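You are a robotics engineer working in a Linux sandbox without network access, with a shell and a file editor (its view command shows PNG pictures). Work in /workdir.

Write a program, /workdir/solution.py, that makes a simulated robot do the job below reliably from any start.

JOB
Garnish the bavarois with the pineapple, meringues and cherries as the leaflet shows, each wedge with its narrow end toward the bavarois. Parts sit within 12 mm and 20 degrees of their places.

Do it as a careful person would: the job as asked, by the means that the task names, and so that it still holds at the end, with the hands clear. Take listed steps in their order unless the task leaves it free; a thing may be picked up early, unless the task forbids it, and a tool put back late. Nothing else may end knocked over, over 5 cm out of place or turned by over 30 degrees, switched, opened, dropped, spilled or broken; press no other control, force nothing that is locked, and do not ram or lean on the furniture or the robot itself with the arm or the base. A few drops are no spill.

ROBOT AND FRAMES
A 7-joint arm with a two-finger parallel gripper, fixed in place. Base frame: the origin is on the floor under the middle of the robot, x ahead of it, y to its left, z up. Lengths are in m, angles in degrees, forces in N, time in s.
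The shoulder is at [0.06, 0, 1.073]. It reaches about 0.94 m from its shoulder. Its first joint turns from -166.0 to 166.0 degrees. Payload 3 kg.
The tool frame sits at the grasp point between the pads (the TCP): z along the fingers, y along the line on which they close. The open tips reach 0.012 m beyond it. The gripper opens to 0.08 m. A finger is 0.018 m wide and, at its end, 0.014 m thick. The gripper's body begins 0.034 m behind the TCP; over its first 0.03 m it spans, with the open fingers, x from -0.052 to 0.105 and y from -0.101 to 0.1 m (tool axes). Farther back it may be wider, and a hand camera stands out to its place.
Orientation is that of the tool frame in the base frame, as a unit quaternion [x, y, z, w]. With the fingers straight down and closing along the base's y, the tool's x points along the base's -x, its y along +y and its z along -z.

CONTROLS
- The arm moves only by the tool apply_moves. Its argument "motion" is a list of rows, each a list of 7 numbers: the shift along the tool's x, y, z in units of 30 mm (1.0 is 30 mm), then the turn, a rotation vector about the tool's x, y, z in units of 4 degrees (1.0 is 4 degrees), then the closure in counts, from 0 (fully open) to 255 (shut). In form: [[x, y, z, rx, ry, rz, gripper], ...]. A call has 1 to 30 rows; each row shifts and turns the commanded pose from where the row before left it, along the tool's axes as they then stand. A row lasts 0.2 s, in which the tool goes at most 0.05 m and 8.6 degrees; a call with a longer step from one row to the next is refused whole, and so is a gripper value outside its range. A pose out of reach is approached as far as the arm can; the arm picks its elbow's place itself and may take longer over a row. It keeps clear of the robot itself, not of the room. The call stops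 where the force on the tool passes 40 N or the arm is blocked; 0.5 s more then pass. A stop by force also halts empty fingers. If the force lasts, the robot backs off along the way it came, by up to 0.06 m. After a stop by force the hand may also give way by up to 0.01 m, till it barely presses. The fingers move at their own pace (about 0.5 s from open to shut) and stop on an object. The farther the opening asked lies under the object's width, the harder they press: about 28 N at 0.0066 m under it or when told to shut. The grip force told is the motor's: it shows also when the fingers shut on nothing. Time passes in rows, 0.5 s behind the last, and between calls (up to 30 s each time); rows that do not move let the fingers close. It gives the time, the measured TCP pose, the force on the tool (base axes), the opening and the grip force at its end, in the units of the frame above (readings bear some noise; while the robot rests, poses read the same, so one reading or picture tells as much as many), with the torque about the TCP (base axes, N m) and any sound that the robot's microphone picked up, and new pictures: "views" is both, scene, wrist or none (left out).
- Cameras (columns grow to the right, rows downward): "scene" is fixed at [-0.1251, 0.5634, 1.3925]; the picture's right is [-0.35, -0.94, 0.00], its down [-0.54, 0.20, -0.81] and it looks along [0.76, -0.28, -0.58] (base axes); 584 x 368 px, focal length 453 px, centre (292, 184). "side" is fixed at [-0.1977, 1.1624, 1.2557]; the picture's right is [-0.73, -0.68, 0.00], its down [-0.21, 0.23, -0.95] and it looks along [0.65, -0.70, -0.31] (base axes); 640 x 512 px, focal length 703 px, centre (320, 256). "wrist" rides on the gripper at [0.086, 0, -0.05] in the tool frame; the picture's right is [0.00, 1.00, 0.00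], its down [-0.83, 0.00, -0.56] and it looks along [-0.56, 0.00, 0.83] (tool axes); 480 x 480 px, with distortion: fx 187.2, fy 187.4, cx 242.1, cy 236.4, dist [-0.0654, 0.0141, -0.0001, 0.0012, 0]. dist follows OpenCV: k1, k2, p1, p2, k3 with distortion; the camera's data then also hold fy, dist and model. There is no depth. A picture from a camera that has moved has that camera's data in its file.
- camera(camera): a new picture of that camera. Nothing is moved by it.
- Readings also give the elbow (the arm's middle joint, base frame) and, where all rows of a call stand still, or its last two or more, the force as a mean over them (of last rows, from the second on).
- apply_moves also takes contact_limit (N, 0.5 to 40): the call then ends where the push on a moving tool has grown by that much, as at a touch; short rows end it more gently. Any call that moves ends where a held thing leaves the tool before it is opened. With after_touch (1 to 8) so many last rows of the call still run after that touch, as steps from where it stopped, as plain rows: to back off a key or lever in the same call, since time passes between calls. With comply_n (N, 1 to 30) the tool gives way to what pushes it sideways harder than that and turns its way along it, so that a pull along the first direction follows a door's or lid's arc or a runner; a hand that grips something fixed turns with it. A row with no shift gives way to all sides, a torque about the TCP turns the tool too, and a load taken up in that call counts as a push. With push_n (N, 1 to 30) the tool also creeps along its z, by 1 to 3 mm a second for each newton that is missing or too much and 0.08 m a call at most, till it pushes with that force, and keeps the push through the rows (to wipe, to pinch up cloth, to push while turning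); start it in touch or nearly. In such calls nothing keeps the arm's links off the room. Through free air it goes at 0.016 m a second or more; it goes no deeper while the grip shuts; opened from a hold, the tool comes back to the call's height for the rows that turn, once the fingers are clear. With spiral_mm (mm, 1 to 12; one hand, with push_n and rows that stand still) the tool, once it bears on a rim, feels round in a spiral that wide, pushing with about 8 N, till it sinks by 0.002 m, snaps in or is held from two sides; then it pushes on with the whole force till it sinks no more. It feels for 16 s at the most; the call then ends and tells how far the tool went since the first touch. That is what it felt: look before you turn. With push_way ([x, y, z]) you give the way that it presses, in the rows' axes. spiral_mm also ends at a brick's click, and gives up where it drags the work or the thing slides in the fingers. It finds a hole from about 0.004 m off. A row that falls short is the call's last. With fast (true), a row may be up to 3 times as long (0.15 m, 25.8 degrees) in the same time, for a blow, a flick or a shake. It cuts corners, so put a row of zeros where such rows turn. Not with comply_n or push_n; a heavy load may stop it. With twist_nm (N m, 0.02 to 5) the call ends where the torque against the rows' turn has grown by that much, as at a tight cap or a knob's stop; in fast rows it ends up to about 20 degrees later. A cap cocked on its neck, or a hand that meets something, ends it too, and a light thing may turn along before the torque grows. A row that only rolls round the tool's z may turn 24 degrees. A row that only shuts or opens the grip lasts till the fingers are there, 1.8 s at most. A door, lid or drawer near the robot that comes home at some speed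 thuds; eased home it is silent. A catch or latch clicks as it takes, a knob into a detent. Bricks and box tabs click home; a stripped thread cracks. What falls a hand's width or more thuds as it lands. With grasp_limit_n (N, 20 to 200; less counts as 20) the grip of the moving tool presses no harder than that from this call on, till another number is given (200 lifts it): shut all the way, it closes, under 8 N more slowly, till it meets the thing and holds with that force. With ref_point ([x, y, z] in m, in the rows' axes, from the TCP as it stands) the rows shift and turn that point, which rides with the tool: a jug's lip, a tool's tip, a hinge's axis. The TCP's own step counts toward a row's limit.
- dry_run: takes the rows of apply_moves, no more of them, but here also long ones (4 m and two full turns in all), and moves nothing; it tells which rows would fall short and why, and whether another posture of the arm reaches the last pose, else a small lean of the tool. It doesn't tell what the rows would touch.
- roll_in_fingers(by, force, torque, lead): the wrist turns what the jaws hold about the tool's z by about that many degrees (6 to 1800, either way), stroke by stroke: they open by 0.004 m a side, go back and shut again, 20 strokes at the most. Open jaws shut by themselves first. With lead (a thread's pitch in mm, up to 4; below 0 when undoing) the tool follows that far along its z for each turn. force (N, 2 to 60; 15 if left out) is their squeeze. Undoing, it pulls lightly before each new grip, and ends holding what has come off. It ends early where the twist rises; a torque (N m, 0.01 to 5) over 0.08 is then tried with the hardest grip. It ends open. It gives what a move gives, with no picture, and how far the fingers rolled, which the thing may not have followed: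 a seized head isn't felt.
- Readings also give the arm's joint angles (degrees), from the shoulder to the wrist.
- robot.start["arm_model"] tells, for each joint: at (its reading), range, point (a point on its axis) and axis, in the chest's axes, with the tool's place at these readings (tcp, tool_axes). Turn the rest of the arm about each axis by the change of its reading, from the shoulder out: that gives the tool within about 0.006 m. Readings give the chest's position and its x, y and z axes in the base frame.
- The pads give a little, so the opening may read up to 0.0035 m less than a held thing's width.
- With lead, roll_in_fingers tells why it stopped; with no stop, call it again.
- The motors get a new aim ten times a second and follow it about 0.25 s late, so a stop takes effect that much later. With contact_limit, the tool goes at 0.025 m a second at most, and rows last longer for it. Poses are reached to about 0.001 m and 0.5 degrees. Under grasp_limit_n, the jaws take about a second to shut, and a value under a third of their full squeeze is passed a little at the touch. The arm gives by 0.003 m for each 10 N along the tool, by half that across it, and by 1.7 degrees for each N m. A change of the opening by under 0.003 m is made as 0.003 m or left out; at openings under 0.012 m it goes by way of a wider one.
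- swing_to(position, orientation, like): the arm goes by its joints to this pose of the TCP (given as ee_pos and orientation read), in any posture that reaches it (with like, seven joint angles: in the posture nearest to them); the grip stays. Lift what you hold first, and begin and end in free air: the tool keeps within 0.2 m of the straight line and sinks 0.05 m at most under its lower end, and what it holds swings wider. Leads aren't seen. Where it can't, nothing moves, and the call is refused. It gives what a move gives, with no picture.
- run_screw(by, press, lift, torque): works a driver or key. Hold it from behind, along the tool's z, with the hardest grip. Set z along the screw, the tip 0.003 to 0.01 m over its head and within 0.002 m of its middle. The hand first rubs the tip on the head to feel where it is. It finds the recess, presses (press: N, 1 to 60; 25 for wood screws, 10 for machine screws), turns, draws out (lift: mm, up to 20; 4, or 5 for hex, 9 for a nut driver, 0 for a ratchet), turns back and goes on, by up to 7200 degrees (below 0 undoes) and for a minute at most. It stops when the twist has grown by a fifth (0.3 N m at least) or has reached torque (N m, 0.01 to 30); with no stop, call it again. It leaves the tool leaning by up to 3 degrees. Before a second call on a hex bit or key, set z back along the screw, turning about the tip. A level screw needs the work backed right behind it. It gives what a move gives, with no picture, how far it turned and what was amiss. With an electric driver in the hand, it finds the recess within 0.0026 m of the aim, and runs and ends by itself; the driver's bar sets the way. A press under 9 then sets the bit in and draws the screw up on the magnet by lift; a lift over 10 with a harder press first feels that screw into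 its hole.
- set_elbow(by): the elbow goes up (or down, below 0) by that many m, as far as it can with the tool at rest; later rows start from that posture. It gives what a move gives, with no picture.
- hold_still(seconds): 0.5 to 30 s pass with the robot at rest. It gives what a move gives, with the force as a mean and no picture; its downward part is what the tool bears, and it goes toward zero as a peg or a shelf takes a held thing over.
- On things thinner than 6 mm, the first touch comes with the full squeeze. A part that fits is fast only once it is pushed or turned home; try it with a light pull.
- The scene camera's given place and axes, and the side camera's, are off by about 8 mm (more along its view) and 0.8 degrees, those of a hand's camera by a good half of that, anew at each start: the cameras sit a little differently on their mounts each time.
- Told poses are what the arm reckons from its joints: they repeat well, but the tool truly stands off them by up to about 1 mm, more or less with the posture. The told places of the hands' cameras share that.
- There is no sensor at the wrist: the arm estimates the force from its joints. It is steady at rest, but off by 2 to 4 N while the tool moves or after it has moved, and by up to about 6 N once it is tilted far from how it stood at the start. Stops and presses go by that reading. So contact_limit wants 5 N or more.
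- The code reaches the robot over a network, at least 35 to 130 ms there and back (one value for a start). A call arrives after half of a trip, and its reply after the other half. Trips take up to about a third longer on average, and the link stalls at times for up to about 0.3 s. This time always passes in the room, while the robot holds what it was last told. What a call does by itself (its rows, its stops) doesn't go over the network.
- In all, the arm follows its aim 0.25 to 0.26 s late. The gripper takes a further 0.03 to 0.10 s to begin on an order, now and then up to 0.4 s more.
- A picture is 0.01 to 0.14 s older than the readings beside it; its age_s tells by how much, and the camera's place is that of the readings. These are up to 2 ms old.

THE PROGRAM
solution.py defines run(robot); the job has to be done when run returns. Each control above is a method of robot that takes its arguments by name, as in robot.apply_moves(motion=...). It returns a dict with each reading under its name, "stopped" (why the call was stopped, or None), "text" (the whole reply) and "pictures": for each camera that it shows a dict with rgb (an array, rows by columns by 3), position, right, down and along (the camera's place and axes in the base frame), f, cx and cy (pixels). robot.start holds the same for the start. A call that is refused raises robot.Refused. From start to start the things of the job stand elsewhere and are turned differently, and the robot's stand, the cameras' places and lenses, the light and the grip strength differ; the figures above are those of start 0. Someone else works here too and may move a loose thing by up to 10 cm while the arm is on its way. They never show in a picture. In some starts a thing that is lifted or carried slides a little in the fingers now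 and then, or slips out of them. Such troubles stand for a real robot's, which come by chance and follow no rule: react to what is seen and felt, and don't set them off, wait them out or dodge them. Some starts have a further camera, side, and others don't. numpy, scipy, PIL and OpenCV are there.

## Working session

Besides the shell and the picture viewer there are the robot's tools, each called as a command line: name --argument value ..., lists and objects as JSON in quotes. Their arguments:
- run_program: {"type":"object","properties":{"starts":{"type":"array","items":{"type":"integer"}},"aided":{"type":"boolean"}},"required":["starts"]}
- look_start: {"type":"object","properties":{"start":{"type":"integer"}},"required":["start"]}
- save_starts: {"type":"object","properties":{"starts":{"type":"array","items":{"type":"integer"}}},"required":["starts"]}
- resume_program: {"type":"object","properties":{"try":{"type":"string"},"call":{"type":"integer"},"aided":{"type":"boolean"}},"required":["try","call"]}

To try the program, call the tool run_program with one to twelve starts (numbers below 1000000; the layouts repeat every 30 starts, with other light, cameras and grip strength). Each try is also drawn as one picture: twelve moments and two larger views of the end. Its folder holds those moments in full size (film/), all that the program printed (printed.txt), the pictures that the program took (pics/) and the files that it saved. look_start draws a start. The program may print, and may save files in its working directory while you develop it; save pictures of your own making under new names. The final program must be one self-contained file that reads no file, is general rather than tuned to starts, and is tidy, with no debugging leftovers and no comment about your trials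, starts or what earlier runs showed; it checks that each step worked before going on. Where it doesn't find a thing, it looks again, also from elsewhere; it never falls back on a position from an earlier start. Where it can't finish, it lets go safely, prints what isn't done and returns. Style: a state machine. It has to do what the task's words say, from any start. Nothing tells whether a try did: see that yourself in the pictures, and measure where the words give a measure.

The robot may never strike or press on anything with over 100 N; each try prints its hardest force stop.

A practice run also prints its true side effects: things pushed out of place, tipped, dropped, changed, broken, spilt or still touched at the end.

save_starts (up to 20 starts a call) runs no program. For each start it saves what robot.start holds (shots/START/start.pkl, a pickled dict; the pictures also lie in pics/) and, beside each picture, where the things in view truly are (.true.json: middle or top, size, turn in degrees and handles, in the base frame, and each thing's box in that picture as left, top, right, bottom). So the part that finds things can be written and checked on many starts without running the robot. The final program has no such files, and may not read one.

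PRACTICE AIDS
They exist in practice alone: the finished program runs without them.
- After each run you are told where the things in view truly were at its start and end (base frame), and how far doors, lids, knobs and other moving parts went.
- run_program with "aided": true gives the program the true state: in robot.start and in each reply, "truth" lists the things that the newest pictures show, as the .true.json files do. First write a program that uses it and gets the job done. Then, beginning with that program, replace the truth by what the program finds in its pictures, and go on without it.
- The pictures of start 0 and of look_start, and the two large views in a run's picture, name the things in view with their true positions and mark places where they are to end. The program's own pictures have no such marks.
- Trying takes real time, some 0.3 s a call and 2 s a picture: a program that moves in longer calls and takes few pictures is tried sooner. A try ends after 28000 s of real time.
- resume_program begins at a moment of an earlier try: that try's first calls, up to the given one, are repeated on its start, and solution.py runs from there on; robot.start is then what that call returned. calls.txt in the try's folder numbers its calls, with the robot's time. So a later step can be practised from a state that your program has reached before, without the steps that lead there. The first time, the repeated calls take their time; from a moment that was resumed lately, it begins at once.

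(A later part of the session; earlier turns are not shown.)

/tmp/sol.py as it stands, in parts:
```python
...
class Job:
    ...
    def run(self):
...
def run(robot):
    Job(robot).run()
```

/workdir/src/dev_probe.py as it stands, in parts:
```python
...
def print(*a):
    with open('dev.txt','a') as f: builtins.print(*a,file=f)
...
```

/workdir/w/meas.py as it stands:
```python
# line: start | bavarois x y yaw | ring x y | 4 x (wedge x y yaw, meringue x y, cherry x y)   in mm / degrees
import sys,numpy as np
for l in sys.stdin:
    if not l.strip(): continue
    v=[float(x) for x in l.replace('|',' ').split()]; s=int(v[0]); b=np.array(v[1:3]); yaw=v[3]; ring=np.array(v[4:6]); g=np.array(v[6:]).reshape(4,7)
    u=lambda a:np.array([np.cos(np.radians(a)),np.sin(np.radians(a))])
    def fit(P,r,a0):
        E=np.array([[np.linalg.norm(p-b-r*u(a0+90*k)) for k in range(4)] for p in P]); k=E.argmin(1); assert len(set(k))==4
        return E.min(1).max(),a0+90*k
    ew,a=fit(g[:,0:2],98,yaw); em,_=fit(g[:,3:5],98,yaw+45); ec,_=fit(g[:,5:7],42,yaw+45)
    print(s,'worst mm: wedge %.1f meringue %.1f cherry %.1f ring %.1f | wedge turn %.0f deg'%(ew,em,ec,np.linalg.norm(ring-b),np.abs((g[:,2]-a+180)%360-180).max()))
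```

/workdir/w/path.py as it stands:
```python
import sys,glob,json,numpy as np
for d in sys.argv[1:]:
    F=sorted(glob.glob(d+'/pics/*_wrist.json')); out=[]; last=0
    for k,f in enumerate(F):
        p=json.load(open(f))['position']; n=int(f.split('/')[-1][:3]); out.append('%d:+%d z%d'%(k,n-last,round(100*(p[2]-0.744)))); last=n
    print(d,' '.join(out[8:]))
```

run_program --starts '[300012,310033,320054,330075,340096,350117,360138,370159,380180,390201,400222,410243]'

```text
start 300012: the program ran to its end; ended at 490 s after 283 calls; force stops 0; side effects: none; picture: runs/062_start300012/film.png
truly, at the start (base frame, m): pineapple ring middle [0.036, 0.58, 0.751], turned 9.0 degrees; pineapple wedge middle [0.103, 0.439, 0.752], turned 29.0 degrees; meringue middle [0.686, 0.592, 0.757], turned 12.0 degrees; cocktail cherry middle [0.71, 0.476, 0.753], turned 12.0 degrees; pineapple wedge middle [0.014, 0.425, 0.752], turned 109.0 degrees; meringue middle [0.598, 0.574, 0.757], turned 12.0 degrees; cocktail cherry middle [0.622, 0.458, 0.753], turned 12.0 degrees; pineapple wedge middle [0.092, 0.51, 0.752], turned -146.0 degrees; meringue middle [0.699, 0.532, 0.757], turned 12.0 degrees; cocktail cherry middle [0.721, 0.424, 0.753], turned 12.0 degrees; pineapple wedge middle [0.003, 0.497, 0.752], turned -51.0 degrees; meringue middle [0.611, 0.513, 0.757], turned 12.0 degrees; cocktail cherry middle [0.633, 0.406, 0.753], turned 12.0 degrees; bavarois middle [0.365, 0.518, 0.779], turned 0.0 degrees; baking tray middle [0.659, 0.5, 0.746], turned 12.0 degrees; baking tray middle [0.047, 0.506, 0.746], turned 9.0 degrees
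truly, at the end (base frame, m): pineapple ring middle [0.366, 0.518, 0.825], turned -22.0 degrees; pineapple wedge middle [0.266, 0.519, 0.756], turned -180.0 degrees; meringue middle [0.436, 0.449, 0.761], turned 95.0 degrees; cocktail cherry middle [0.395, 0.548, 0.822], turned 5.0 degrees; pineapple wedge middle [0.464, 0.52, 0.756], turned 1.0 degrees; meringue middle [0.434, 0.588, 0.761], turned 110.0 degrees; cocktail cherry middle [0.336, 0.489, 0.822], turned -2.0 degrees; pineapple wedge middle [0.364, 0.618, 0.756], turned 90.0 degrees; meringue middle [0.296, 0.589, 0.761], turned -48.0 degrees; cocktail cherry middle [0.335, 0.547, 0.822], turned 64.0 degrees; pineapple wedge middle [0.366, 0.422, 0.756], turned -90.0 degrees; meringue middle [0.297, 0.45, 0.761], turned 95.0 degrees; cocktail cherry middle [0.396, 0.488, 0.822], turned 59.0 degrees; bavarois middle [0.365, 0.518, 0.779], turned 0.0 degrees; leaflet middle [0.181, 0.802, 0.873], turned -6.0 degrees; baking tray middle [0.659, 0.5, 0.746], turned 12.0 degrees
The bavarois is garnished.

start 310033: the program ran to its end; ended at 475 s after 290 calls; force stops 0; side effects: none; picture: runs/062_start310033/film.png
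truly, at the start (base frame, m): pineapple ring middle [0.063, 0.523, 0.751], turned -7.0 degrees; pineapple wedge middle [0.09, 0.369, 0.752], turned 13.0 degrees; meringue middle [0.63, 0.528, 0.757], turned -6.0 degrees; cocktail cherry middle [0.617, 0.41, 0.753], turned -6.0 degrees; pineapple wedge middle [0.0, 0.379, 0.752], turned 93.0 degrees; meringue middle [0.541, 0.538, 0.757], turned -6.0 degrees; cocktail cherry middle [0.527, 0.42, 0.753], turned -6.0 degrees; pineapple wedge middle [0.098, 0.44, 0.752], turned -162.0 degrees; meringue middle [0.623, 0.466, 0.757], turned -6.0 degrees; cocktail cherry middle [0.611, 0.357, 0.753], turned -6.0 degrees; pineapple wedge middle [0.009, 0.451, 0.752], turned -67.0 degrees; meringue middle [0.534, 0.476, 0.757], turned -6.0 degrees; cocktail cherry middle [0.521, 0.367, 0.753], turned -6.0 degrees; bavarois middle [0.315, 0.468, 0.779], turned 0.0 degrees; baking tray middle [0.576, 0.449, 0.746], turned -6.0 degrees
truly, at the end (base frame, m): pineapple ring middle [0.314, 0.469, 0.825], turned -29.0 degrees; pineapple wedge middle [0.413, 0.468, 0.756], turned 0.0 degrees; meringue middle [0.383, 0.399, 0.761], turned 68.0 degrees; cocktail cherry middle [0.285, 0.498, 0.822], turned 76.0 degrees; pineapple wedge middle [0.315, 0.566, 0.756], turned 91.0 degrees; meringue middle [0.245, 0.398, 0.761], turned 114.0 degrees; cocktail cherry middle [0.344, 0.439, 0.823], turned 67.0 degrees; pineapple wedge middle [0.218, 0.468, 0.756], turned -178.0 degrees; meringue middle [0.245, 0.537, 0.761], turned 8.0 degrees; cocktail cherry middle [0.286, 0.439, 0.822], turned -29.0 degrees; pineapple wedge middle [0.315, 0.37, 0.756], turned -90.0 degrees; meringue middle [0.384, 0.537, 0.761], turned -6.0 degrees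; cocktail cherry middle [0.345, 0.498, 0.822], turned -29.0 degrees; bavarois middle [0.315, 0.468, 0.779], turned 0.0 degrees; baking tray middle [0.054, 0.449, 0.746], turned -7.0 degrees; leaflet middle [0.176, 0.791, 0.873], turned 4.0 degrees
The bavarois is garnished.

start 320054: the program ran to its end; ended at 473 s after 293 calls; force stops 0; side effects: none; picture: runs/062_start320054/film.png
truly, at the start (base frame, m): pineapple ring middle [0.161, 0.539, 0.751], turned -9.0 degrees; pineapple wedge middle [0.182, 0.384, 0.752], turned 11.0 degrees; meringue middle [0.747, 0.531, 0.757], turned 2.0 degrees; cocktail cherry middle [0.75, 0.412, 0.753], turned 2.0 degrees; pineapple wedge middle [0.093, 0.398, 0.752], turned 91.0 degrees; meringue middle [0.657, 0.528, 0.757], turned 2.0 degrees; cocktail cherry middle [0.66, 0.409, 0.753], turned 2.0 degrees; pineapple wedge middle [0.193, 0.455, 0.752], turned -164.0 degrees; meringue middle [0.749, 0.469, 0.757], turned 2.0 degrees; cocktail cherry middle [0.752, 0.359, 0.753], turned 2.0 degrees; pineapple wedge middle [0.104, 0.469, 0.752], turned -69.0 degrees; meringue middle [0.659, 0.466, 0.757], turned 2.0 degrees; cocktail cherry middle [0.662, 0.356, 0.753], turned 2.0 degrees
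truly, at the end (base frame, m): pineapple ring middle [0.417, 0.469, 0.825], turned -32.0 degrees; pineapple wedge middle [0.512, 0.468, 0.756], turned -1.0 degrees; meringue middle [0.484, 0.399, 0.761], turned 92.0 degrees; cocktail cherry middle [0.386, 0.498, 0.822], turned 87.0 degrees; pineapple wedge middle [0.415, 0.566, 0.756], turned 90.0 degrees; meringue middle [0.484, 0.536, 0.761], turned 114.0 degrees; cocktail cherry middle [0.386, 0.438, 0.822], turned -4.0 degrees; pineapple wedge middle [0.319, 0.467, 0.756], turned 178.0 degrees; meringue middle [0.346, 0.537, 0.761], turned -81.0 degrees; cocktail cherry middle [0.445, 0.439, 0.822], turned 60.0 degrees; pineapple wedge middle [0.415, 0.372, 0.756], turned -88.0 degrees; meringue middle [0.347, 0.398, 0.761], turned 91.0 degrees; cocktail cherry middle [0.445, 0.498, 0.822], turned -30.0 degrees; bavarois middle [0.415, 0.468, 0.779], turned 0.0 degrees; baking tray middle [0.149, 0.465, 0.746], turned -9.0 degrees; leaflet middle [0.141, 0.793, 0.873], turned -11.0 degrees
The bavarois is garnished.

start 330075: the program ran to its end; ended at 512 s after 316 calls; force stops 0; side effects: none; picture: runs/062_start330075/film.png
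truly, at the start (base frame, m): pineapple ring middle [0.488, 0.567, 0.751], turned -57.0 degrees; pineapple wedge middle [0.387, 0.447, 0.752], turned -37.0 degrees; meringue middle [0.913, 0.166, 0.757], turned -40.0 degrees; cocktail cherry middle [0.836, 0.075, 0.753], turned -40.0 degrees; pineapple wedge middle [0.338, 0.523, 0.752], turned 43.0 degrees; meringue middle [0.844, 0.224, 0.757], turned -40.0 degrees; cocktail cherry middle [0.767, 0.133, 0.753], turned -40.0 degrees; pineapple wedge middle [0.447, 0.487, 0.752], turned 148.0 degrees; meringue middle [0.873, 0.119, 0.757], turned -40.0 degrees; cocktail cherry middle [0.802, 0.034, 0.753], turned -40.0 degrees; pineapple wedge middle [0.398, 0.562, 0.752], turned -117.0 degrees; meringue middle [0.804, 0.176, 0.757], turned -40.0 degrees; cocktail cherry middle [0.733, 0.092, 0.753], turned -40.0 degrees; bavarois middle [0.624, 0.32, 0.779], turned -45.0 degrees
truly, at the end (base frame, m): pineapple ring middle [0.624, 0.319, 0.825], turned -56.0 degrees; pineapple wedge middle [0.557, 0.389, 0.756], turned 136.0 degrees; meringue middle [0.626, 0.221, 0.761], turned 43.0 degrees; cocktail cherry middle [0.625, 0.278, 0.822], turned -102.0 degrees; pineapple wedge middle [0.693, 0.252, 0.756], turned -46.0 degrees; meringue middle [0.527, 0.32, 0.761], turned -62.0 degrees; cocktail cherry middle [0.667, 0.32, 0.822], turned -70.0 degrees; pineapple wedge middle [0.696, 0.391, 0.756], turned 44.0 degrees; meringue middle [0.624, 0.418, 0.761], turned -129.0 degrees; cocktail cherry middle [0.583, 0.32, 0.822], turned -77.0 degrees; pineapple wedge middle [0.557, 0.252, 0.756], turned -132.0 degrees; meringue middle [0.723, 0.321, 0.761], turned -145.0 degrees; cocktail cherry middle [0.625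, 0.362, 0.822], turned -32.0 degrees; bavarois middle [0.624, 0.32, 0.779], turned -45.0 degrees; baking tray middle [0.425, 0.526, 0.746], turned -57.0 degrees; leaflet middle [0.667, 0.7, 0.873], turned -45.0 degrees
The bavarois is garnished.

start 340096: the program ran to its end; ended at 460 s after 273 calls; force stops 0; side effects: none; picture: runs/062_start340096/film.png
truly, at the start (base frame, m): pineapple ring middle [0.451, 0.596, 0.751], turned -40.0 degrees; pineapple wedge middle [0.388, 0.453, 0.752], turned -20.0 degrees; meringue middle [0.917, 0.141, 0.757], turned -55.0 degrees; cocktail cherry middle [0.819, 0.073, 0.753], turned -55.0 degrees; pineapple wedge middle [0.319, 0.511, 0.752], turned 60.0 degrees; meringue middle [0.865, 0.215, 0.757], turned -55.0 degrees; cocktail cherry middle [0.768, 0.147, 0.753], turned -55.0 degrees; pineapple wedge middle [0.435, 0.508, 0.752], turned 165.0 degrees; meringue middle [0.866, 0.106, 0.757], turned -55.0 degrees; cocktail cherry middle [0.776, 0.043, 0.753], turned -55.0 degrees; pineapple wedge middle [0.366, 0.566, 0.752], turned -100.0 degrees; meringue middle [0.815, 0.179, 0.757], turned -55.0 degrees; cocktail cherry middle [0.724, 0.116, 0.753], turned -55.0 degrees; bavarois middle [0.624, 0.32, 0.779], turned -45.0 degrees; baking tray middle [0.402, 0.539, 0.746], turned -40.0 degrees
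truly, at the end (base frame, m): pineapple ring middle [0.625, 0.32, 0.825], turned -62.0 degrees; pineapple wedge middle [0.693, 0.388, 0.756], turned 43.0 degrees; meringue middle [0.626, 0.221, 0.761], turned 26.0 degrees; cocktail cherry middle [0.624, 0.278, 0.822], turned 13.0 degrees; pineapple wedge middle [0.554, 0.388, 0.756], turned 135.0 degrees; meringue middle [0.527, 0.319, 0.761], turned -63.0 degrees; cocktail cherry middle [0.667, 0.32, 0.822], turned -84.0 degrees; pineapple wedge middle [0.694, 0.25, 0.756], turned -43.0 degrees; meringue middle [0.624, 0.417, 0.761], turned -136.0 degrees; cocktail cherry middle [0.624, 0.361, 0.822], turned 14.0 degrees; pineapple wedge middle [0.557, 0.25, 0.756], turned -135.0 degrees; meringue middle [0.722, 0.32, 0.761], turned 134.0 degrees; cocktail cherry middle [0.583, 0.32, 0.822], turned -83.0 degrees; bavarois middle [0.624, 0.32, 0.779], turned -45.0 degrees; baking tray middle [0.821, 0.129, 0.746], turned -55.0 degrees; baking tray middle [0.402, 0.539, 0.746], turned -40.0 degrees
The bavarois is garnished.

start 350117: the program ran to its end; ended at 467 s after 284 calls; force stops 0; side effects: none; picture: runs/062_start350117/film.png
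truly, at the start (base frame, m): pineapple ring middle [0.014, 0.585, 0.751], turned -24.0 degrees; pineapple wedge middle [-0.007, 0.43, 0.752], turned -4.0 degrees; meringue middle [0.642, 0.61, 0.757], turned 3.0 degrees; cocktail cherry middle [0.649, 0.491, 0.753], turned 3.0 degrees; pineapple wedge middle [-0.089, 0.467, 0.752], turned 76.0 degrees; meringue middle [0.552, 0.605, 0.757], turned 3.0 degrees; cocktail cherry middle [0.559, 0.486, 0.753], turned 3.0 degrees; pineapple wedge middle [0.023, 0.495, 0.752], turned -179.0 degrees; meringue middle [0.645, 0.548, 0.757], turned 3.0 degrees; cocktail cherry middle [0.651, 0.438, 0.753], turned 3.0 degrees; pineapple wedge middle [-0.059, 0.533, 0.752], turned -84.0 degrees; meringue middle [0.555, 0.543, 0.757], turned 3.0 degrees; cocktail cherry middle [0.562, 0.433, 0.753], turned 3.0 degrees; bavarois middle [0.315, 0.518, 0.779], turned 0.0 degrees; baking tray middle [0.602, 0.523, 0.746], turned 3.0 degrees
truly, at the end (base frame, m): pineapple ring middle [0.316, 0.516, 0.825], turned -25.0 degrees; pineapple wedge middle [0.315, 0.421, 0.756], turned -88.0 degrees; meringue middle [0.249, 0.584, 0.761], turned -85.0 degrees; cocktail cherry middle [0.344, 0.488, 0.822], turned 78.0 degrees; pineapple wedge middle [0.218, 0.517, 0.756], turned -180.0 degrees; meringue middle [0.384, 0.447, 0.761], turned 71.0 degrees; cocktail cherry middle [0.286, 0.488, 0.822], turned -21.0 degrees; pineapple wedge middle [0.414, 0.517, 0.756], turned -1.0 degrees; meringue middle [0.247, 0.449, 0.761], turned 9.0 degrees; cocktail cherry middle [0.286, 0.547, 0.822], turned 57.0 degrees; pineapple wedge middle [0.316, 0.615, 0.756], turned 90.0 degrees; meringue middle [0.384, 0.585, 0.761], turned -87.0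 degrees; cocktail cherry middle [0.345, 0.547, 0.822], turned -33.0 degrees; bavarois middle [0.315, 0.518, 0.779], turned 0.0 degrees; leaflet middle [0.184, 0.842, 0.873], turned -11.0 degrees; baking tray middle [-0.017, 0.517, 0.746], turned -24.0 degrees
truly, parts that move: white pizza box right side turns from 90 (shut) to 0 (open) degrees: 0 at the start, 0 to 0 on the way, 0 at the end; white pizza box right front ear turns from 90 (shut) to 0 (open) degrees: -0 at the start, -0 to -0 on the way, -0 at the end; white pizza box right back ear turns from 90 (shut) to 0 (open) degrees: 0 at the start, 0 to 0 on the way, 0 at the end; white pizza box right lid wing turns from 90 (shut) to 0 (open) degrees: 0 at the start, 0 to 0 on the way, 0 at the end
The bavarois is garnished.

start 360138: the program ran to its end; ended at 476 s after 280 calls; force stops 0; side effects: none; picture: runs/062_start360138/film.png
truly, at the start (base frame, m): pineapple ring middle [0.429, 0.483, 0.751], turned -30.0 degrees; pineapple wedge middle [0.393, 0.33, 0.752], turned -10.0 degrees; meringue middle [0.892, 0.04, 0.757], turned -20.0 degrees; cocktail cherry middle [0.852, -0.071, 0.753], turned -20.0 degrees; pineapple wedge middle [0.315, 0.375, 0.752], turned 70.0 degrees; meringue middle [0.808, 0.071, 0.757], turned -20.0 degrees; cocktail cherry middle [0.767, -0.041, 0.753], turned -20.0 degrees; pineapple wedge middle [0.429, 0.393, 0.752], turned 175.0 degrees; meringue middle [0.871, -0.018, 0.757], turned -20.0 degrees; cocktail cherry middle [0.834, -0.121, 0.753], turned -20.0 degrees; pineapple wedge middle [0.351, 0.438, 0.752], turned -90.0 degrees; meringue middle [0.787, 0.013, 0.757], turned -20.0 degrees; cocktail cherry middle [0.749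, -0.091, 0.753], turned -20.0 degrees; bavarois middle [0.589, 0.214, 0.779], turned -45.0 degrees; baking tray middle [0.391, 0.418, 0.746], turned -30.0 degrees
truly, at the end (base frame, m): pineapple ring middle [0.59, 0.214, 0.825], turned -52.0 degrees; pineapple wedge middle [0.521, 0.282, 0.756], turned 134.0 degrees; meringue middle [0.589, 0.117, 0.761], turned 25.0 degrees; cocktail cherry middle [0.631, 0.213, 0.822], turned -36.0 degrees; pineapple wedge middle [0.659, 0.143, 0.756], turned -45.0 degrees; meringue middle [0.688, 0.213, 0.761], turned -117.0 degrees; cocktail cherry middle [0.547, 0.213, 0.822], turned -46.0 degrees; pineapple wedge middle [0.661, 0.283, 0.756], turned 47.0 degrees; meringue middle [0.589, 0.312, 0.761], turned -88.0 degrees; cocktail cherry middle [0.589, 0.256, 0.822], turned 17.0 degrees; pineapple wedge middle [0.522, 0.144, 0.756], turned -134.0 degrees; meringue middle [0.49, 0.213, 0.761], turned 39.0 degrees; cocktail cherry middle [0.589, 0.171, 0.822], turned 15.0 degrees; bavarois middle [0.589, 0.214, 0.779], turned -45.0 degrees; leaflet middle [0.674, 0.515, 0.873], turned -47.0 degrees; baking tray middle [0.821, -0.024, 0.746], turned -20.0 degrees
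truly, parts that move: white pizza box right back ear turns from 90 (shut) to 0 (open) degrees: 0 at the start, 0 to 0 on the way, 0 at the end; white pizza box right front ear turns from 90 (shut) to 0 (open) degrees: -0 at the start, -0 to -0 on the way, -0 at the end; white pizza box right side turns from 90 (shut) to 0 (open) degrees: 0 at the start, 0 to 0 on the way, 0 at the end
The bavarois is garnished.

start 370159: the program ran to its end; ended at 470 s after 289 calls; force stops 0; side effects: none; picture: runs/062_start370159/film.png
truly, at the start (base frame, m): pineapple ring middle [-0.001, 0.616, 0.751], turned 1.0 degrees; pineapple wedge middle [0.046, 0.467, 0.752], turned 21.0 degrees; meringue middle [0.611, 0.592, 0.757], turned 6.0 degrees; cocktail cherry middle [0.623, 0.474, 0.753], turned 6.0 degrees; pineapple wedge middle [-0.044, 0.465, 0.752], turned 101.0 degrees; meringue middle [0.522, 0.583, 0.757], turned 6.0 degrees; cocktail cherry middle [0.534, 0.465, 0.753], turned 6.0 degrees; pineapple wedge middle [0.045, 0.539, 0.752], turned -154.0 degrees; meringue middle [0.618, 0.531, 0.757], turned 6.0 degrees; cocktail cherry middle [0.629, 0.421, 0.753], turned 6.0 degrees; pineapple wedge middle [-0.045, 0.537, 0.752], turned -59.0 degrees; meringue middle [0.528, 0.522, 0.757], turned 6.0 degrees; cocktail cherry middle [0.539, 0.412, 0.753], turned 6.0 degrees; baking tray middle [0.575, 0.503, 0.746], turned 6.0 degrees; bavarois middle [0.315, 0.518, 0.779], turned 0.0 degrees
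truly, at the end (base frame, m): pineapple ring middle [0.315, 0.518, 0.825], turned -29.0 degrees; pineapple wedge middle [0.412, 0.52, 0.756], turned 0.0 degrees; meringue middle [0.386, 0.448, 0.761], turned 65.0 degrees; cocktail cherry middle [0.345, 0.489, 0.822], turned 82.0 degrees; pineapple wedge middle [0.219, 0.52, 0.756], turned -180.0 degrees; meringue middle [0.247, 0.451, 0.761], turned 111.0 degrees; cocktail cherry middle [0.344, 0.548, 0.822], turned -17.0 degrees; pineapple wedge middle [0.313, 0.616, 0.756], turned 86.0 degrees; meringue middle [0.248, 0.586, 0.761], turned -3.0 degrees; cocktail cherry middle [0.284, 0.488, 0.822], turned -39.0 degrees; pineapple wedge middle [0.315, 0.421, 0.756], turned -89.0 degrees; meringue middle [0.382, 0.587, 0.761], turned -84.0 degrees; cocktail cherry middle [0.286, 0.548, 0.822], turned 59.0 degrees; bavarois middle [0.315, 0.518, 0.779], turned 0.0 degrees; leaflet middle [0.145, 0.849, 0.873], turned -14.0 degrees; baking tray middle [0.0, 0.541, 0.746], turned 1.0 degrees
The bavarois is garnished.

start 380180: the program ran to its end; ended at 510 s after 306 calls; force stops 0; side effects: none; picture: runs/062_start380180/film.png
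truly, at the start (base frame, m): pineapple ring middle [0.028, 0.672, 0.751], turned -2.0 degrees; pineapple wedge middle [0.068, 0.521, 0.752], turned 18.0 degrees; meringue middle [0.696, 0.621, 0.757], turned -3.0 degrees; cocktail cherry middle [0.69, 0.502, 0.753], turned -3.0 degrees; pineapple wedge middle [-0.021, 0.523, 0.752], turned 98.0 degrees; meringue middle [0.606, 0.625, 0.757], turned -3.0 degrees; cocktail cherry middle [0.601, 0.506, 0.753], turned -3.0 degrees; pineapple wedge middle [0.071, 0.593, 0.752], turned -157.0 degrees; meringue middle [0.693, 0.559, 0.757], turned -3.0 degrees; cocktail cherry middle [0.688, 0.449, 0.753], turned -3.0 degrees; pineapple wedge middle [-0.019, 0.595, 0.752], turned -62.0 degrees; meringue middle [0.603, 0.563, 0.757], turned -3.0 degrees; cocktail cherry middle [0.598, 0.453, 0.753], turned -3.0 degrees; bavarois middle [0.365, 0.568, 0.779], turned 0.0 degrees; baking tray middle [0.026, 0.597, 0.746], turned -2.0 degrees
truly, at the end (base frame, m): pineapple ring middle [0.366, 0.569, 0.825], turned -31.0 degrees; pineapple wedge middle [0.367, 0.665, 0.756], turned 90.0 degrees; meringue middle [0.435, 0.499, 0.761], turned 88.0 degrees; cocktail cherry middle [0.335, 0.597, 0.822], turned 80.0 degrees; pineapple wedge middle [0.464, 0.568, 0.756], turned -2.0 degrees; meringue middle [0.297, 0.499, 0.761], turned -11.0 degrees; cocktail cherry middle [0.335, 0.538, 0.822], turned -18.0 degrees; pineapple wedge middle [0.269, 0.568, 0.756], turned 178.0 degrees; meringue middle [0.298, 0.638, 0.761], turned -84.0 degrees; cocktail cherry middle [0.394, 0.597, 0.822], turned -27.0 degrees; pineapple wedge middle [0.365, 0.471, 0.756], turned -89.0 degrees; meringue middle [0.437, 0.639, 0.761], turned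 -130.0 degrees; cocktail cherry middle [0.396, 0.538, 0.822], turned 59.0 degrees; bavarois middle [0.365, 0.568, 0.779], turned 0.0 degrees; baking tray middle [0.026, 0.597, 0.746], turned -2.0 degrees; leaflet middle [0.082, 0.897, 0.873], turned 7.0 degrees
The bavarois is garnished.

start 390201: the program ran to its end; ended at 473 s after 291 calls; force stops 0; side effects: none; picture: runs/062_start390201/film.png
truly, at the start (base frame, m): pineapple ring middle [-0.012, 0.629, 0.751], turned -19.0 degrees; pineapple wedge middle [-0.019, 0.473, 0.752], turned 1.0 degrees; meringue middle [0.63, 0.652, 0.757], turned 8.0 degrees; cocktail cherry middle [0.647, 0.534, 0.753], turned 8.0 degrees; pineapple wedge middle [-0.104, 0.503, 0.752], turned 81.0 degrees; meringue middle [0.541, 0.639, 0.757], turned 8.0 degrees; cocktail cherry middle [0.558, 0.521, 0.753], turned 8.0 degrees; pineapple wedge middle [0.005, 0.541, 0.752], turned -174.0 degrees; meringue middle [0.639, 0.591, 0.757], turned 8.0 degrees; cocktail cherry middle [0.655, 0.482, 0.753], turned 8.0 degrees; pineapple wedge middle [-0.08, 0.571, 0.752], turned -79.0 degrees; meringue middle [0.55, 0.578, 0.757], turned 8.0 degrees; cocktail cherry middle [0.566, 0.469, 0.753], turned 8.0 degrees
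truly, at the end (base frame, m): pineapple ring middle [0.315, 0.567, 0.825], turned -26.0 degrees; pineapple wedge middle [0.315, 0.473, 0.756], turned -91.0 degrees; meringue middle [0.245, 0.639, 0.761], turned -89.0 degrees; cocktail cherry middle [0.285, 0.598, 0.822], turned 84.0 degrees; pineapple wedge middle [0.412, 0.568, 0.756], turned -1.0 degrees; meringue middle [0.385, 0.499, 0.761], turned 68.0 degrees; cocktail cherry middle [0.345, 0.598, 0.822], turned -14.0 degrees; pineapple wedge middle [0.217, 0.569, 0.756], turned 179.0 degrees; meringue middle [0.245, 0.5, 0.761], turned 9.0 degrees; cocktail cherry middle [0.345, 0.538, 0.822], turned 60.0 degrees; pineapple wedge middle [0.315, 0.67, 0.756], turned 89.0 degrees; meringue middle [0.383, 0.637, 0.761], turned -89.0 degrees; cocktail cherry middle [0.285, 0.539, 0.822], turned -35.0 degrees; bavarois middle [0.315, 0.568, 0.779], turned 0.0 degrees; leaflet middle [0.119, 0.896, 0.873], turned 4.0 degrees; baking tray middle [-0.037, 0.559, 0.746], turned -19.0 degrees
The bavarois is garnished.

start 400222: the program ran to its end; ended at 526 s after 317 calls; force stops 0; side effects: none; picture: runs/062_start400222/film.png
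truly, at the start (base frame, m): pineapple ring middle [0.011, 0.645, 0.751], turned 5.0 degrees; pineapple wedge middle [0.069, 0.499, 0.752], turned 25.0 degrees; meringue middle [0.608, 0.641, 0.757], turned 0.0 degrees; cocktail cherry middle [0.607, 0.522, 0.753], turned 0.0 degrees; pineapple wedge middle [-0.021, 0.491, 0.752], turned 105.0 degrees; meringue middle [0.518, 0.641, 0.757], turned 0.0 degrees; cocktail cherry middle [0.517, 0.522, 0.753], turned 0.0 degrees; pineapple wedge middle [0.063, 0.571, 0.752], turned -150.0 degrees; meringue middle [0.607, 0.579, 0.757], turned 0.0 degrees; cocktail cherry middle [0.607, 0.469, 0.753], turned 0.0 degrees; pineapple wedge middle [-0.027, 0.563, 0.752], turned -55.0 degrees; meringue middle [0.517, 0.579, 0.757], turned 0.0 degrees; cocktail cherry middle [0.517, 0.469, 0.753], turned 0.0 degrees; bavarois middle [0.315, 0.568, 0.779], turned 0.0 degrees; baking tray middle [0.018, 0.57, 0.746], turned 5.0 degrees; leaflet middle [0.159, 0.837, 0.873], turned -5.0 degrees
truly, at the end (base frame, m): pineapple ring middle [0.315, 0.567, 0.825], turned 19.0 degrees; pineapple wedge middle [0.216, 0.567, 0.756], turned 179.0 degrees; meringue middle [0.385, 0.498, 0.761], turned 90.0 degrees; cocktail cherry middle [0.285, 0.598, 0.822], turned 75.0 degrees; pineapple wedge middle [0.315, 0.664, 0.756], turned 90.0 degrees; meringue middle [0.385, 0.636, 0.761], turned 171.0 degrees; cocktail cherry middle [0.286, 0.538, 0.822], turned -23.0 degrees; pineapple wedge middle [0.412, 0.568, 0.756], turned -1.0 degrees; meringue middle [0.247, 0.635, 0.761], turned -89.0 degrees; cocktail cherry middle [0.345, 0.537, 0.822], turned 60.0 degrees; pineapple wedge middle [0.315, 0.469, 0.756], turned -90.0 degrees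; meringue middle [0.243, 0.497, 0.761], turned 97.0 degrees; cocktail cherry middle [0.345, 0.598, 0.823], turned -32.0 degrees; bavarois middle [0.315, 0.568, 0.779], turned 0.0 degrees; leaflet middle [0.159, 0.837, 0.873], turned -5.0 degrees; baking tray middle [0.018, 0.57, 0.746], turned 5.0 degrees
truly, parts that move: white pizza box right back ear turns from 90 (shut) to 0 (open) degrees: 0 at the start, 0 to 0 on the way, 0 at the end; white pizza box right side turns from 90 (shut) to 0 (open) degrees: 0 at the start, 0 to 0 on the way, 0 at the end; white pizza box right front ear turns from 90 (shut) to 0 (open) degrees: -0 at the start, -0 to -0 on the way, -0 at the end; white pizza box right lid wing turns from 90 (shut) to 0 (open) degrees: 0 at the start, 0 to 0 on the way, 0 at the end
The bavarois is garnished.

start 410243: the program ran to its end; ended at 494 s after 304 calls; force stops 0; side effects: none; picture: runs/062_start410243/film.png
truly, at the start (base frame, m): pineapple ring middle [0.417, 0.47, 0.751], turned -36.0 degrees; pineapple wedge middle [0.365, 0.322, 0.752], turned -16.0 degrees; meringue middle [0.874, 0.061, 0.757], turned -35.0 degrees; cocktail cherry middle [0.806, -0.037, 0.753], turned -35.0 degrees; pineapple wedge middle [0.292, 0.375, 0.752], turned 64.0 degrees; meringue middle [0.8, 0.112, 0.757], turned -35.0 degrees; cocktail cherry middle [0.732, 0.014, 0.753], turned -35.0 degrees; pineapple wedge middle [0.407, 0.38, 0.752], turned 169.0 degrees; meringue middle [0.839, 0.01, 0.757], turned -35.0 degrees; cocktail cherry middle [0.776, -0.081, 0.753], turned -35.0 degrees; pineapple wedge middle [0.335, 0.433, 0.752], turned -96.0 degrees; meringue middle [0.765, 0.061, 0.757], turned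 -35.0 degrees; cocktail cherry middle [0.702, -0.03, 0.753], turned -35.0 degrees; bavarois middle [0.589, 0.214, 0.779], turned -45.0 degrees; baking tray middle [0.373, 0.409, 0.746], turned -36.0 degrees
truly, at the end (base frame, m): pineapple ring middle [0.589, 0.214, 0.825], turned -65.0 degrees; pineapple wedge middle [0.52, 0.285, 0.756], turned 135.0 degrees; meringue middle [0.588, 0.116, 0.761], turned 17.0 degrees; cocktail cherry middle [0.589, 0.257, 0.822], turned 41.0 degrees; pineapple wedge middle [0.657, 0.283, 0.756], turned 45.0 degrees; meringue middle [0.492, 0.216, 0.761], turned 71.0 degrees; cocktail cherry middle [0.546, 0.214, 0.823], turned -58.0 degrees; pineapple wedge middle [0.655, 0.147, 0.756], turned -47.0 degrees; meringue middle [0.589, 0.312, 0.761], turned -51.0 degrees; cocktail cherry middle [0.631, 0.215, 0.822], turned -74.0 degrees; pineapple wedge middle [0.519, 0.146, 0.756], turned -136.0 degrees; meringue middle [0.686, 0.214, 0.761], turned -125.0 degrees; cocktail cherry middle [0.588, 0.173, 0.823], turned 17.0 degrees; bavarois middle [0.589, 0.214, 0.779], turned -45.0 degrees; baking tray middle [0.373, 0.409, 0.746], turned -36.0 degrees; leaflet middle [0.678, 0.637, 0.873], turned -29.0 degrees
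The bavarois is garnished.
```

```bash
cd /workdir && python3 w/meas.py <<'E'
300012|365 518 0|366 518|266 519 -180 436 449 395 548 464 520 1 434 588 336 489 364 618 90 296 589 335 547 366 422 -90 297 450 396 488
310033|315 468 0|314 469|413 468 0 383 399 285 498 315 566 91 245 398 344 439 218 468 -178 245 537 286 439 315 370 -90 384 537 345 498
320054|415 468 0|417 469|512 468 -1 484 399 386 498 415 566 90 484 536 386 438 319 467 178 346 537 445 439 415 372 -88 347 398 445 498
330075|624 320 -45|624 319|557 389 136 626 221 625 278 693 252 -46 527 320 667 320 696 391 44 624 418 583 320 557 252 -132 723 321 625 362
340096|624 320 -45|625 320|693 388 43 626 221 624 278 554 388 135 527 319 667 320 694 250 -43 624 417 624 361 557 250 -135 722 320 583 320
350117|315 518 0|316 516|315 421 -88 249 584 344 488 218 517 -180 384 447 286 488 414 517 -1 247 449 286 547 316 615 90 384 585 345 547
360138|589 214 -45|590 214|521 282 134 589 117 631 213 659 143 -45 688 213 547 213 661 283 47 589 312 589 256 522 144 -134 490 213 589 171
370159|315 518 0|315 518|412 520 0 386 448 345 489 219 520 -180 247 451 344 548 313 616 86 248 586 284 488 315 421 -89 382 587 286 548
380180|365 568 0|366 569|367 665 90 435 499 335 597 464 568 -2 297 499 335 538 269 568 178 298 638 394 597 365 471 -89 437 639 396 538
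390201|315 568 0|315 567|315 473 -91 245 639 285 598 412 568 -1 385 499 345 598 217 569 179 245 500 345 538 315 670 89 383 637 285 539
400222|315 568 0|315 567|216 567 179 385 498 285 598 315 664 90 385 636 286 538 412 568 -1 247 635 345 537 315 469 -90 243 497 345 598
410243|589 214 -45|589 214|520 285 135 588 116 589 257 657 283 45 492 216 546 214 655 147 -47 589 312 631 215 519 146 -136 686 214 588 173
E
cat > w/odd.py <<'E'
# odd.py RUNDIRS : count of pictures and the looks that differ from the nominal hover/near/check pattern
import sys,subprocess,re
for l in subprocess.run(['python3','/workdir/w/path.py']+sys.argv[1:],capture_output=True,text=True).stdout.strip().split('\n'):
    name=l.split()[0]; v=[(int(a),int(b),int(c)) for a,b,c in re.findall(r'(\d+):\+(\d+) z(\d+)',l)]
    odd=[x for i,x in enumerate(v) if x[0]>10 and (19<=x[2]<=24 or (x[1]>10 and x[2]<25) or (x[1]<8 and x[2]>=25))]
    print(name[9:],v[-1][0],' '.join('%d:+%d z%d'%x for x in odd))
E
python3 w/odd.py runs/062*
```

```text
300012 worst mm: wedge 2.2 meringue 1.8 cherry 1.3 ring 1.0 | wedge turn 1 deg
310033 worst mm: wedge 1.0 meringue 1.3 cherry 1.0 ring 1.4 | wedge turn 2 deg
320054 worst mm: wedge 2.2 meringue 1.5 cherry 0.8 ring 2.2 | wedge turn 2 deg
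330075 worst mm: wedge 3.2 meringue 2.2 cherry 1.0 ring 1.0 | wedge turn 3 deg
340096 worst mm: wedge 2.4 meringue 2.2 cherry 1.0 ring 1.0 | wedge turn 2 deg
350117 worst mm: wedge 1.4 meringue 4.7 cherry 1.0 ring 2.2 | wedge turn 2 deg
360138 worst mm: wedge 2.7 meringue 1.4 cherry 1.0 ring 1.0 | wedge turn 2 deg
370159 worst mm: wedge 2.8 meringue 2.6 cherry 1.3 ring 0.0 | wedge turn 4 deg
380180 worst mm: wedge 2.2 meringue 3.2 cherry 1.3 ring 1.4 | wedge turn 2 deg
390201 worst mm: wedge 4.0 meringue 1.8 cherry 0.8 ring 1.0 | wedge turn 1 deg
400222 worst mm: wedge 2.0 meringue 3.2 cherry 1.3 ring 1.0 | wedge turn 1 deg
410243 worst mm: wedge 4.0 meringue 2.2 cherry 1.4 ring 0.0 | wedge turn 2 deg
start300012 48 
start310033 48 
start320054 48 
start330075 51 45:+14 z20
start340096 48 
start350117 48 
start360138 48 
start370159 50 11:+4 z20
start380180 51 30:+17 z20
start390201 48 
start400222 53 11:+2 z20 38:+25 z20
start410243 49 
```

```bash
cd /workdir && ls runs/062_start330075 runs/062_start330075/pics | head -12; python3 - <<'E'
import glob,cv2,numpy as np,json
rows=[]
for s,k in (('330075',45),('380180',30),('400222',38)):
    d='/workdir/runs/062_start'+s
    C=[l.split() for l in open(d+'/calls.txt') if l[0].isdigit()]
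    cams=[i for i,c in enumerate(C) if c[3]=='camera']
    F=sorted(glob.glob(d+'/pics/*_wrist.png'))
    print(s,len(cams),len(F),' '.join('%s'%c[1]+('C' if c[3]=='camera' else '') for c in C[cams[k-2]:cams[k]+1]))
    I=[cv2.resize(cv2.imread(f)[:400,40:440],(300,300),interpolation=cv2.INTER_AREA) for f in F[k-2:k+3]]
    rows.append(np.hstack(I))
cv2.imwrite('/tmp/m.png',np.vstack(rows))
E
```

```text
runs/062_start330075:
calls.txt
film
film.png
pics
printed.txt
solution.py

runs/062_start330075/pics:
000_scene.json
000_scene.png
000_side.json
330075 51 52 432.9C 435.4 436.8 437.7 438.9 439.9 441.2 442.0 443.0 444.2 446.3 447.3 448.7 451.3 451.4C 457.0 457.1C
380180 51 52 243.1C 246.2 246.9 248.2 249.4 250.4 251.6 252.9 253.8 254.6 255.8 256.8 257.9 258.9 260.3 262.7 262.8C 276.3 276.4C
400222 53 54 335.8C 338.4 339.4 340.7 341.9 342.9 343.7 344.9 345.9 347.2 348.4 349.2 350.5 351.7 352.7 353.9 356.5 357.6 364.2 369.5 370.4 371.8 374.0 374.1C 378.5 378.6C
```

View /tmp/m.png

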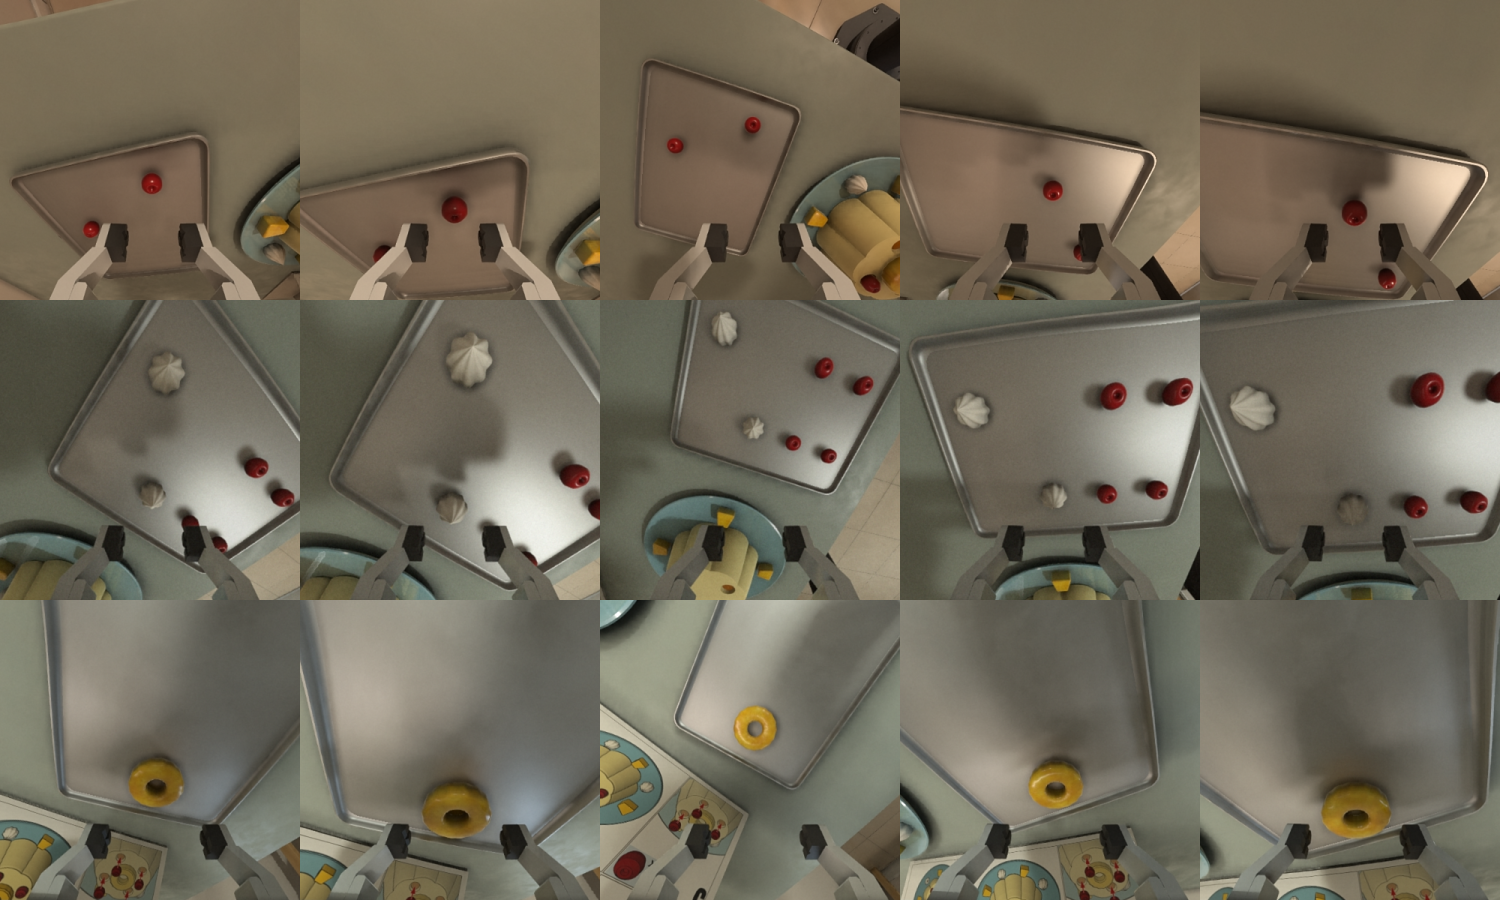

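```bash
cd /workdir && grep -E " (442.0|443.0|444.2) s" runs/062_start330075/calls.txt; grep -E " (255.8|256.8|257.9) s" runs/062_start380180/calls.txt; grep -E " (351.7|352.7|353.9|356.5|357.6|364.2) s" runs/062_start400222/calls.txt; cat > solution.py <<'E'
def run(robot):
    r = robot.start
    print(r["clock"], r["ee_pos"], r["opening"], r["grasp_force"], r["stopped"], r.get("sound"))
    print([(t["name"], t["centre"]) for t in robot.camera(camera="wrist")["truth"] if abs(t["centre"][0]-r["ee_pos"][0])+abs(t["centre"][1]-r["ee_pos"][1])<0.06])
E
```

```text
268 442.0 s apply_moves
269 443.0 s apply_moves
270 444.2 s apply_moves
148 255.8 s apply_moves
149 256.8 s apply_moves
150 257.9 s apply_moves
203 351.7 s apply_moves
204 352.7 s apply_moves
205 353.9 s apply_moves
206 356.5 s apply_moves
207 357.6 s apply_moves
208 364.2 s apply_moves
```

resume_program --try "062_start330075" --call 270 --aided true

```text
start 330075: the program ran to its end; ended at 444 s after 1 calls; force stops 0; side effects: garnish cherry3 is still touched; picture: runs/063_start330075/film.png
truly, at the start (base frame, m): pineapple ring middle [0.488, 0.567, 0.751], turned -57.0 degrees; pineapple wedge middle [0.387, 0.447, 0.752], turned -37.0 degrees; meringue middle [0.913, 0.166, 0.757], turned -40.0 degrees; cocktail cherry middle [0.836, 0.075, 0.753], turned -40.0 degrees; pineapple wedge middle [0.338, 0.523, 0.752], turned 43.0 degrees; meringue middle [0.844, 0.224, 0.757], turned -40.0 degrees; cocktail cherry middle [0.767, 0.133, 0.753], turned -40.0 degrees; pineapple wedge middle [0.447, 0.487, 0.752], turned 148.0 degrees; meringue middle [0.873, 0.119, 0.757], turned -40.0 degrees; cocktail cherry middle [0.802, 0.034, 0.753], turned -40.0 degrees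; pineapple wedge middle [0.398, 0.562, 0.752], turned -117.0 degrees; meringue middle [0.804, 0.176, 0.757], turned -40.0 degrees; cocktail cherry middle [0.733, 0.092, 0.753], turned -40.0 degrees; bavarois middle [0.624, 0.32, 0.779], turned -45.0 degrees
truly, at the end (base frame, m): pineapple ring middle [0.624, 0.319, 0.825], turned -56.0 degrees; pineapple wedge middle [0.557, 0.389, 0.756], turned 136.0 degrees; meringue middle [0.626, 0.221, 0.761], turned 43.0 degrees; cocktail cherry middle [0.836, 0.075, 0.753], turned -40.0 degrees; pineapple wedge middle [0.693, 0.252, 0.756], turned -46.0 degrees; meringue middle [0.527, 0.32, 0.761], turned -62.0 degrees; cocktail cherry middle [0.667, 0.32, 0.822], turned -70.0 degrees; pineapple wedge middle [0.696, 0.391, 0.756], turned 44.0 degrees; meringue middle [0.624, 0.418, 0.761], turned -129.0 degrees; cocktail cherry middle [0.583, 0.32, 0.822], turned -77.0 degrees; pineapple wedge middle [0.557, 0.252, 0.756], turned -132.0 degrees; meringue middle [0.723, 0.321, 0.761], turned -145.0 degrees; cocktail cherry middle [0.734, 0.091, 0.778], turned -39.0 degrees; baking tray middle [0.824, 0.13, 0.746], turned -40.0 degrees; bavarois middle [0.624, 0.32, 0.779], turned -45.0 degrees
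444.2 [0.7347, 0.0912, 0.7846] 0.0192 0.8 None None
[('cocktail cherry', [0.734, 0.091, 0.778])]
```

resume_program --try "062_start380180" --call 149 --aided true

```text
start 380180: the program ran to its end; ended at 257 s after 1 calls; force stops 0; side effects: garnish meringue3 is still touched; picture: runs/064_start380180/film.png
truly, at the start (base frame, m): pineapple ring middle [0.028, 0.672, 0.751], turned -2.0 degrees; pineapple wedge middle [0.068, 0.521, 0.752], turned 18.0 degrees; meringue middle [0.696, 0.621, 0.757], turned -3.0 degrees; cocktail cherry middle [0.69, 0.502, 0.753], turned -3.0 degrees; pineapple wedge middle [-0.021, 0.523, 0.752], turned 98.0 degrees; meringue middle [0.606, 0.625, 0.757], turned -3.0 degrees; cocktail cherry middle [0.601, 0.506, 0.753], turned -3.0 degrees; pineapple wedge middle [0.071, 0.593, 0.752], turned -157.0 degrees; meringue middle [0.693, 0.559, 0.757], turned -3.0 degrees; cocktail cherry middle [0.688, 0.449, 0.753], turned -3.0 degrees; pineapple wedge middle [-0.019, 0.595, 0.752], turned -62.0 degrees; meringue middle [0.603, 0.563, 0.757], turned -3.0 degrees; cocktail cherry middle [0.598, 0.453, 0.753], turned -3.0 degrees; bavarois middle [0.365, 0.568, 0.779], turned 0.0 degrees; baking tray middle [0.026, 0.597, 0.746], turned -2.0 degrees
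truly, at the end (base frame, m): pineapple ring middle [0.028, 0.672, 0.751], turned -2.0 degrees; pineapple wedge middle [0.367, 0.665, 0.756], turned 90.0 degrees; meringue middle [0.696, 0.621, 0.757], turned -3.0 degrees; cocktail cherry middle [0.69, 0.502, 0.753], turned -3.0 degrees; pineapple wedge middle [0.464, 0.568, 0.756], turned -2.0 degrees; meringue middle [0.297, 0.499, 0.761], turned -11.0 degrees; cocktail cherry middle [0.601, 0.506, 0.753], turned -3.0 degrees; pineapple wedge middle [0.269, 0.568, 0.756], turned 178.0 degrees; meringue middle [0.298, 0.638, 0.761], turned -84.0 degrees; cocktail cherry middle [0.688, 0.449, 0.753], turned -3.0 degrees; pineapple wedge middle [0.365, 0.471, 0.756], turned -89.0 degrees; meringue middle [0.604, 0.562, 0.764], turned -2.0 degrees; cocktail cherry middle [0.598, 0.453, 0.753], turned -3.0 degrees; baking tray middle [0.647, 0.538, 0.746], turned -3.0 degrees; bavarois middle [0.365, 0.568, 0.779], turned 0.0 degrees
256.8 [0.6031, 0.5606, 0.7674] 0.0269 1.0 None None
[('cocktail cherry', [0.601, 0.506, 0.753]), ('meringue', [0.604, 0.562, 0.764])]
```

resume_program --try "062_start400222" --call 207 --aided true

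```text
start 400222: the program ran to its end; ended at 358 s after 1 calls; force stops 0; side effects: garnish ring is still touched; picture: runs/065_start400222/film.png
truly, at the start (base frame, m): pineapple ring middle [0.011, 0.645, 0.751], turned 5.0 degrees; pineapple wedge middle [0.069, 0.499, 0.752], turned 25.0 degrees; meringue middle [0.608, 0.641, 0.757], turned 0.0 degrees; cocktail cherry middle [0.607, 0.522, 0.753], turned 0.0 degrees; pineapple wedge middle [-0.021, 0.491, 0.752], turned 105.0 degrees; meringue middle [0.518, 0.641, 0.757], turned 0.0 degrees; cocktail cherry middle [0.517, 0.522, 0.753], turned 0.0 degrees; pineapple wedge middle [0.063, 0.571, 0.752], turned -150.0 degrees; meringue middle [0.607, 0.579, 0.757], turned 0.0 degrees; cocktail cherry middle [0.607, 0.469, 0.753], turned 0.0 degrees; pineapple wedge middle [-0.027, 0.563, 0.752], turned -55.0 degrees; meringue middle [0.517, 0.579, 0.757], turned 0.0 degrees; cocktail cherry middle [0.517, 0.469, 0.753], turned 0.0 degrees; bavarois middle [0.315, 0.568, 0.779], turned 0.0 degrees; baking tray middle [0.018, 0.57, 0.746], turned 5.0 degrees; leaflet middle [0.159, 0.837, 0.873], turned -5.0 degrees
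truly, at the end (base frame, m): pineapple ring middle [0.188, 0.62, 0.85], turned -12.0 degrees; pineapple wedge middle [0.216, 0.567, 0.756], turned 179.0 degrees; meringue middle [0.385, 0.498, 0.761], turned 90.0 degrees; cocktail cherry middle [0.607, 0.522, 0.753], turned 0.0 degrees; pineapple wedge middle [0.315, 0.664, 0.756], turned 90.0 degrees; meringue middle [0.385, 0.636, 0.761], turned 171.0 degrees; cocktail cherry middle [0.517, 0.522, 0.753], turned 0.0 degrees; pineapple wedge middle [0.412, 0.568, 0.756], turned -1.0 degrees; meringue middle [0.247, 0.635, 0.761], turned -89.0 degrees; cocktail cherry middle [0.607, 0.469, 0.753], turned 0.0 degrees; pineapple wedge middle [0.315, 0.469, 0.756], turned -90.0 degrees; meringue middle [0.243, 0.497, 0.761], turned 97.0 degrees; cocktail cherry middle [0.517, 0.469, 0.753], turned 0.0 degrees; bavarois middle [0.315, 0.568, 0.779], turned 0.0 degrees; baking tray middle [0.018, 0.57, 0.746], turned 5.0 degrees; leaflet middle [0.159, 0.837, 0.873], turned -5.0 degrees
truly, parts that move: white pizza box right back ear turns from 90 (shut) to 0 (open) degrees: 0 at the start, 0 to 0 on the way, 0 at the end; white pizza box right side turns from 90 (shut) to 0 (open) degrees: 0 at the start, 0 to 0 on the way, 0 at the end; white pizza box right front ear turns from 90 (shut) to 0 (open) degrees: -0 at the start, -0 to -0 on the way, -0 at the end; white pizza box right lid wing turns from 90 (shut) to 0 (open) degrees: 0 at the start, 0 to 0 on the way, 0 at the end
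357.6 [0.1867, 0.6197, 0.8588] 0.0514 3.5 stopped in row 4: the held thing left the tool; the commanded pose is now the measured one None
[('pineapple ring', [0.188, 0.62, 0.85])]
```

```bash
cd /workdir && cp final_062.py solution.py && md5sum solution.py && python3 -c "
print([ s%30 for s in [500004,510025,520046,530067,540088,550109,611105,722222,833300,944425,655515,766623]])"
```

```text
81e79eae3e188ecdce51715a5242d66c  solution.py
[24, 25, 26, 27, 28, 29, 5, 2, 20, 25, 15, 3]
```

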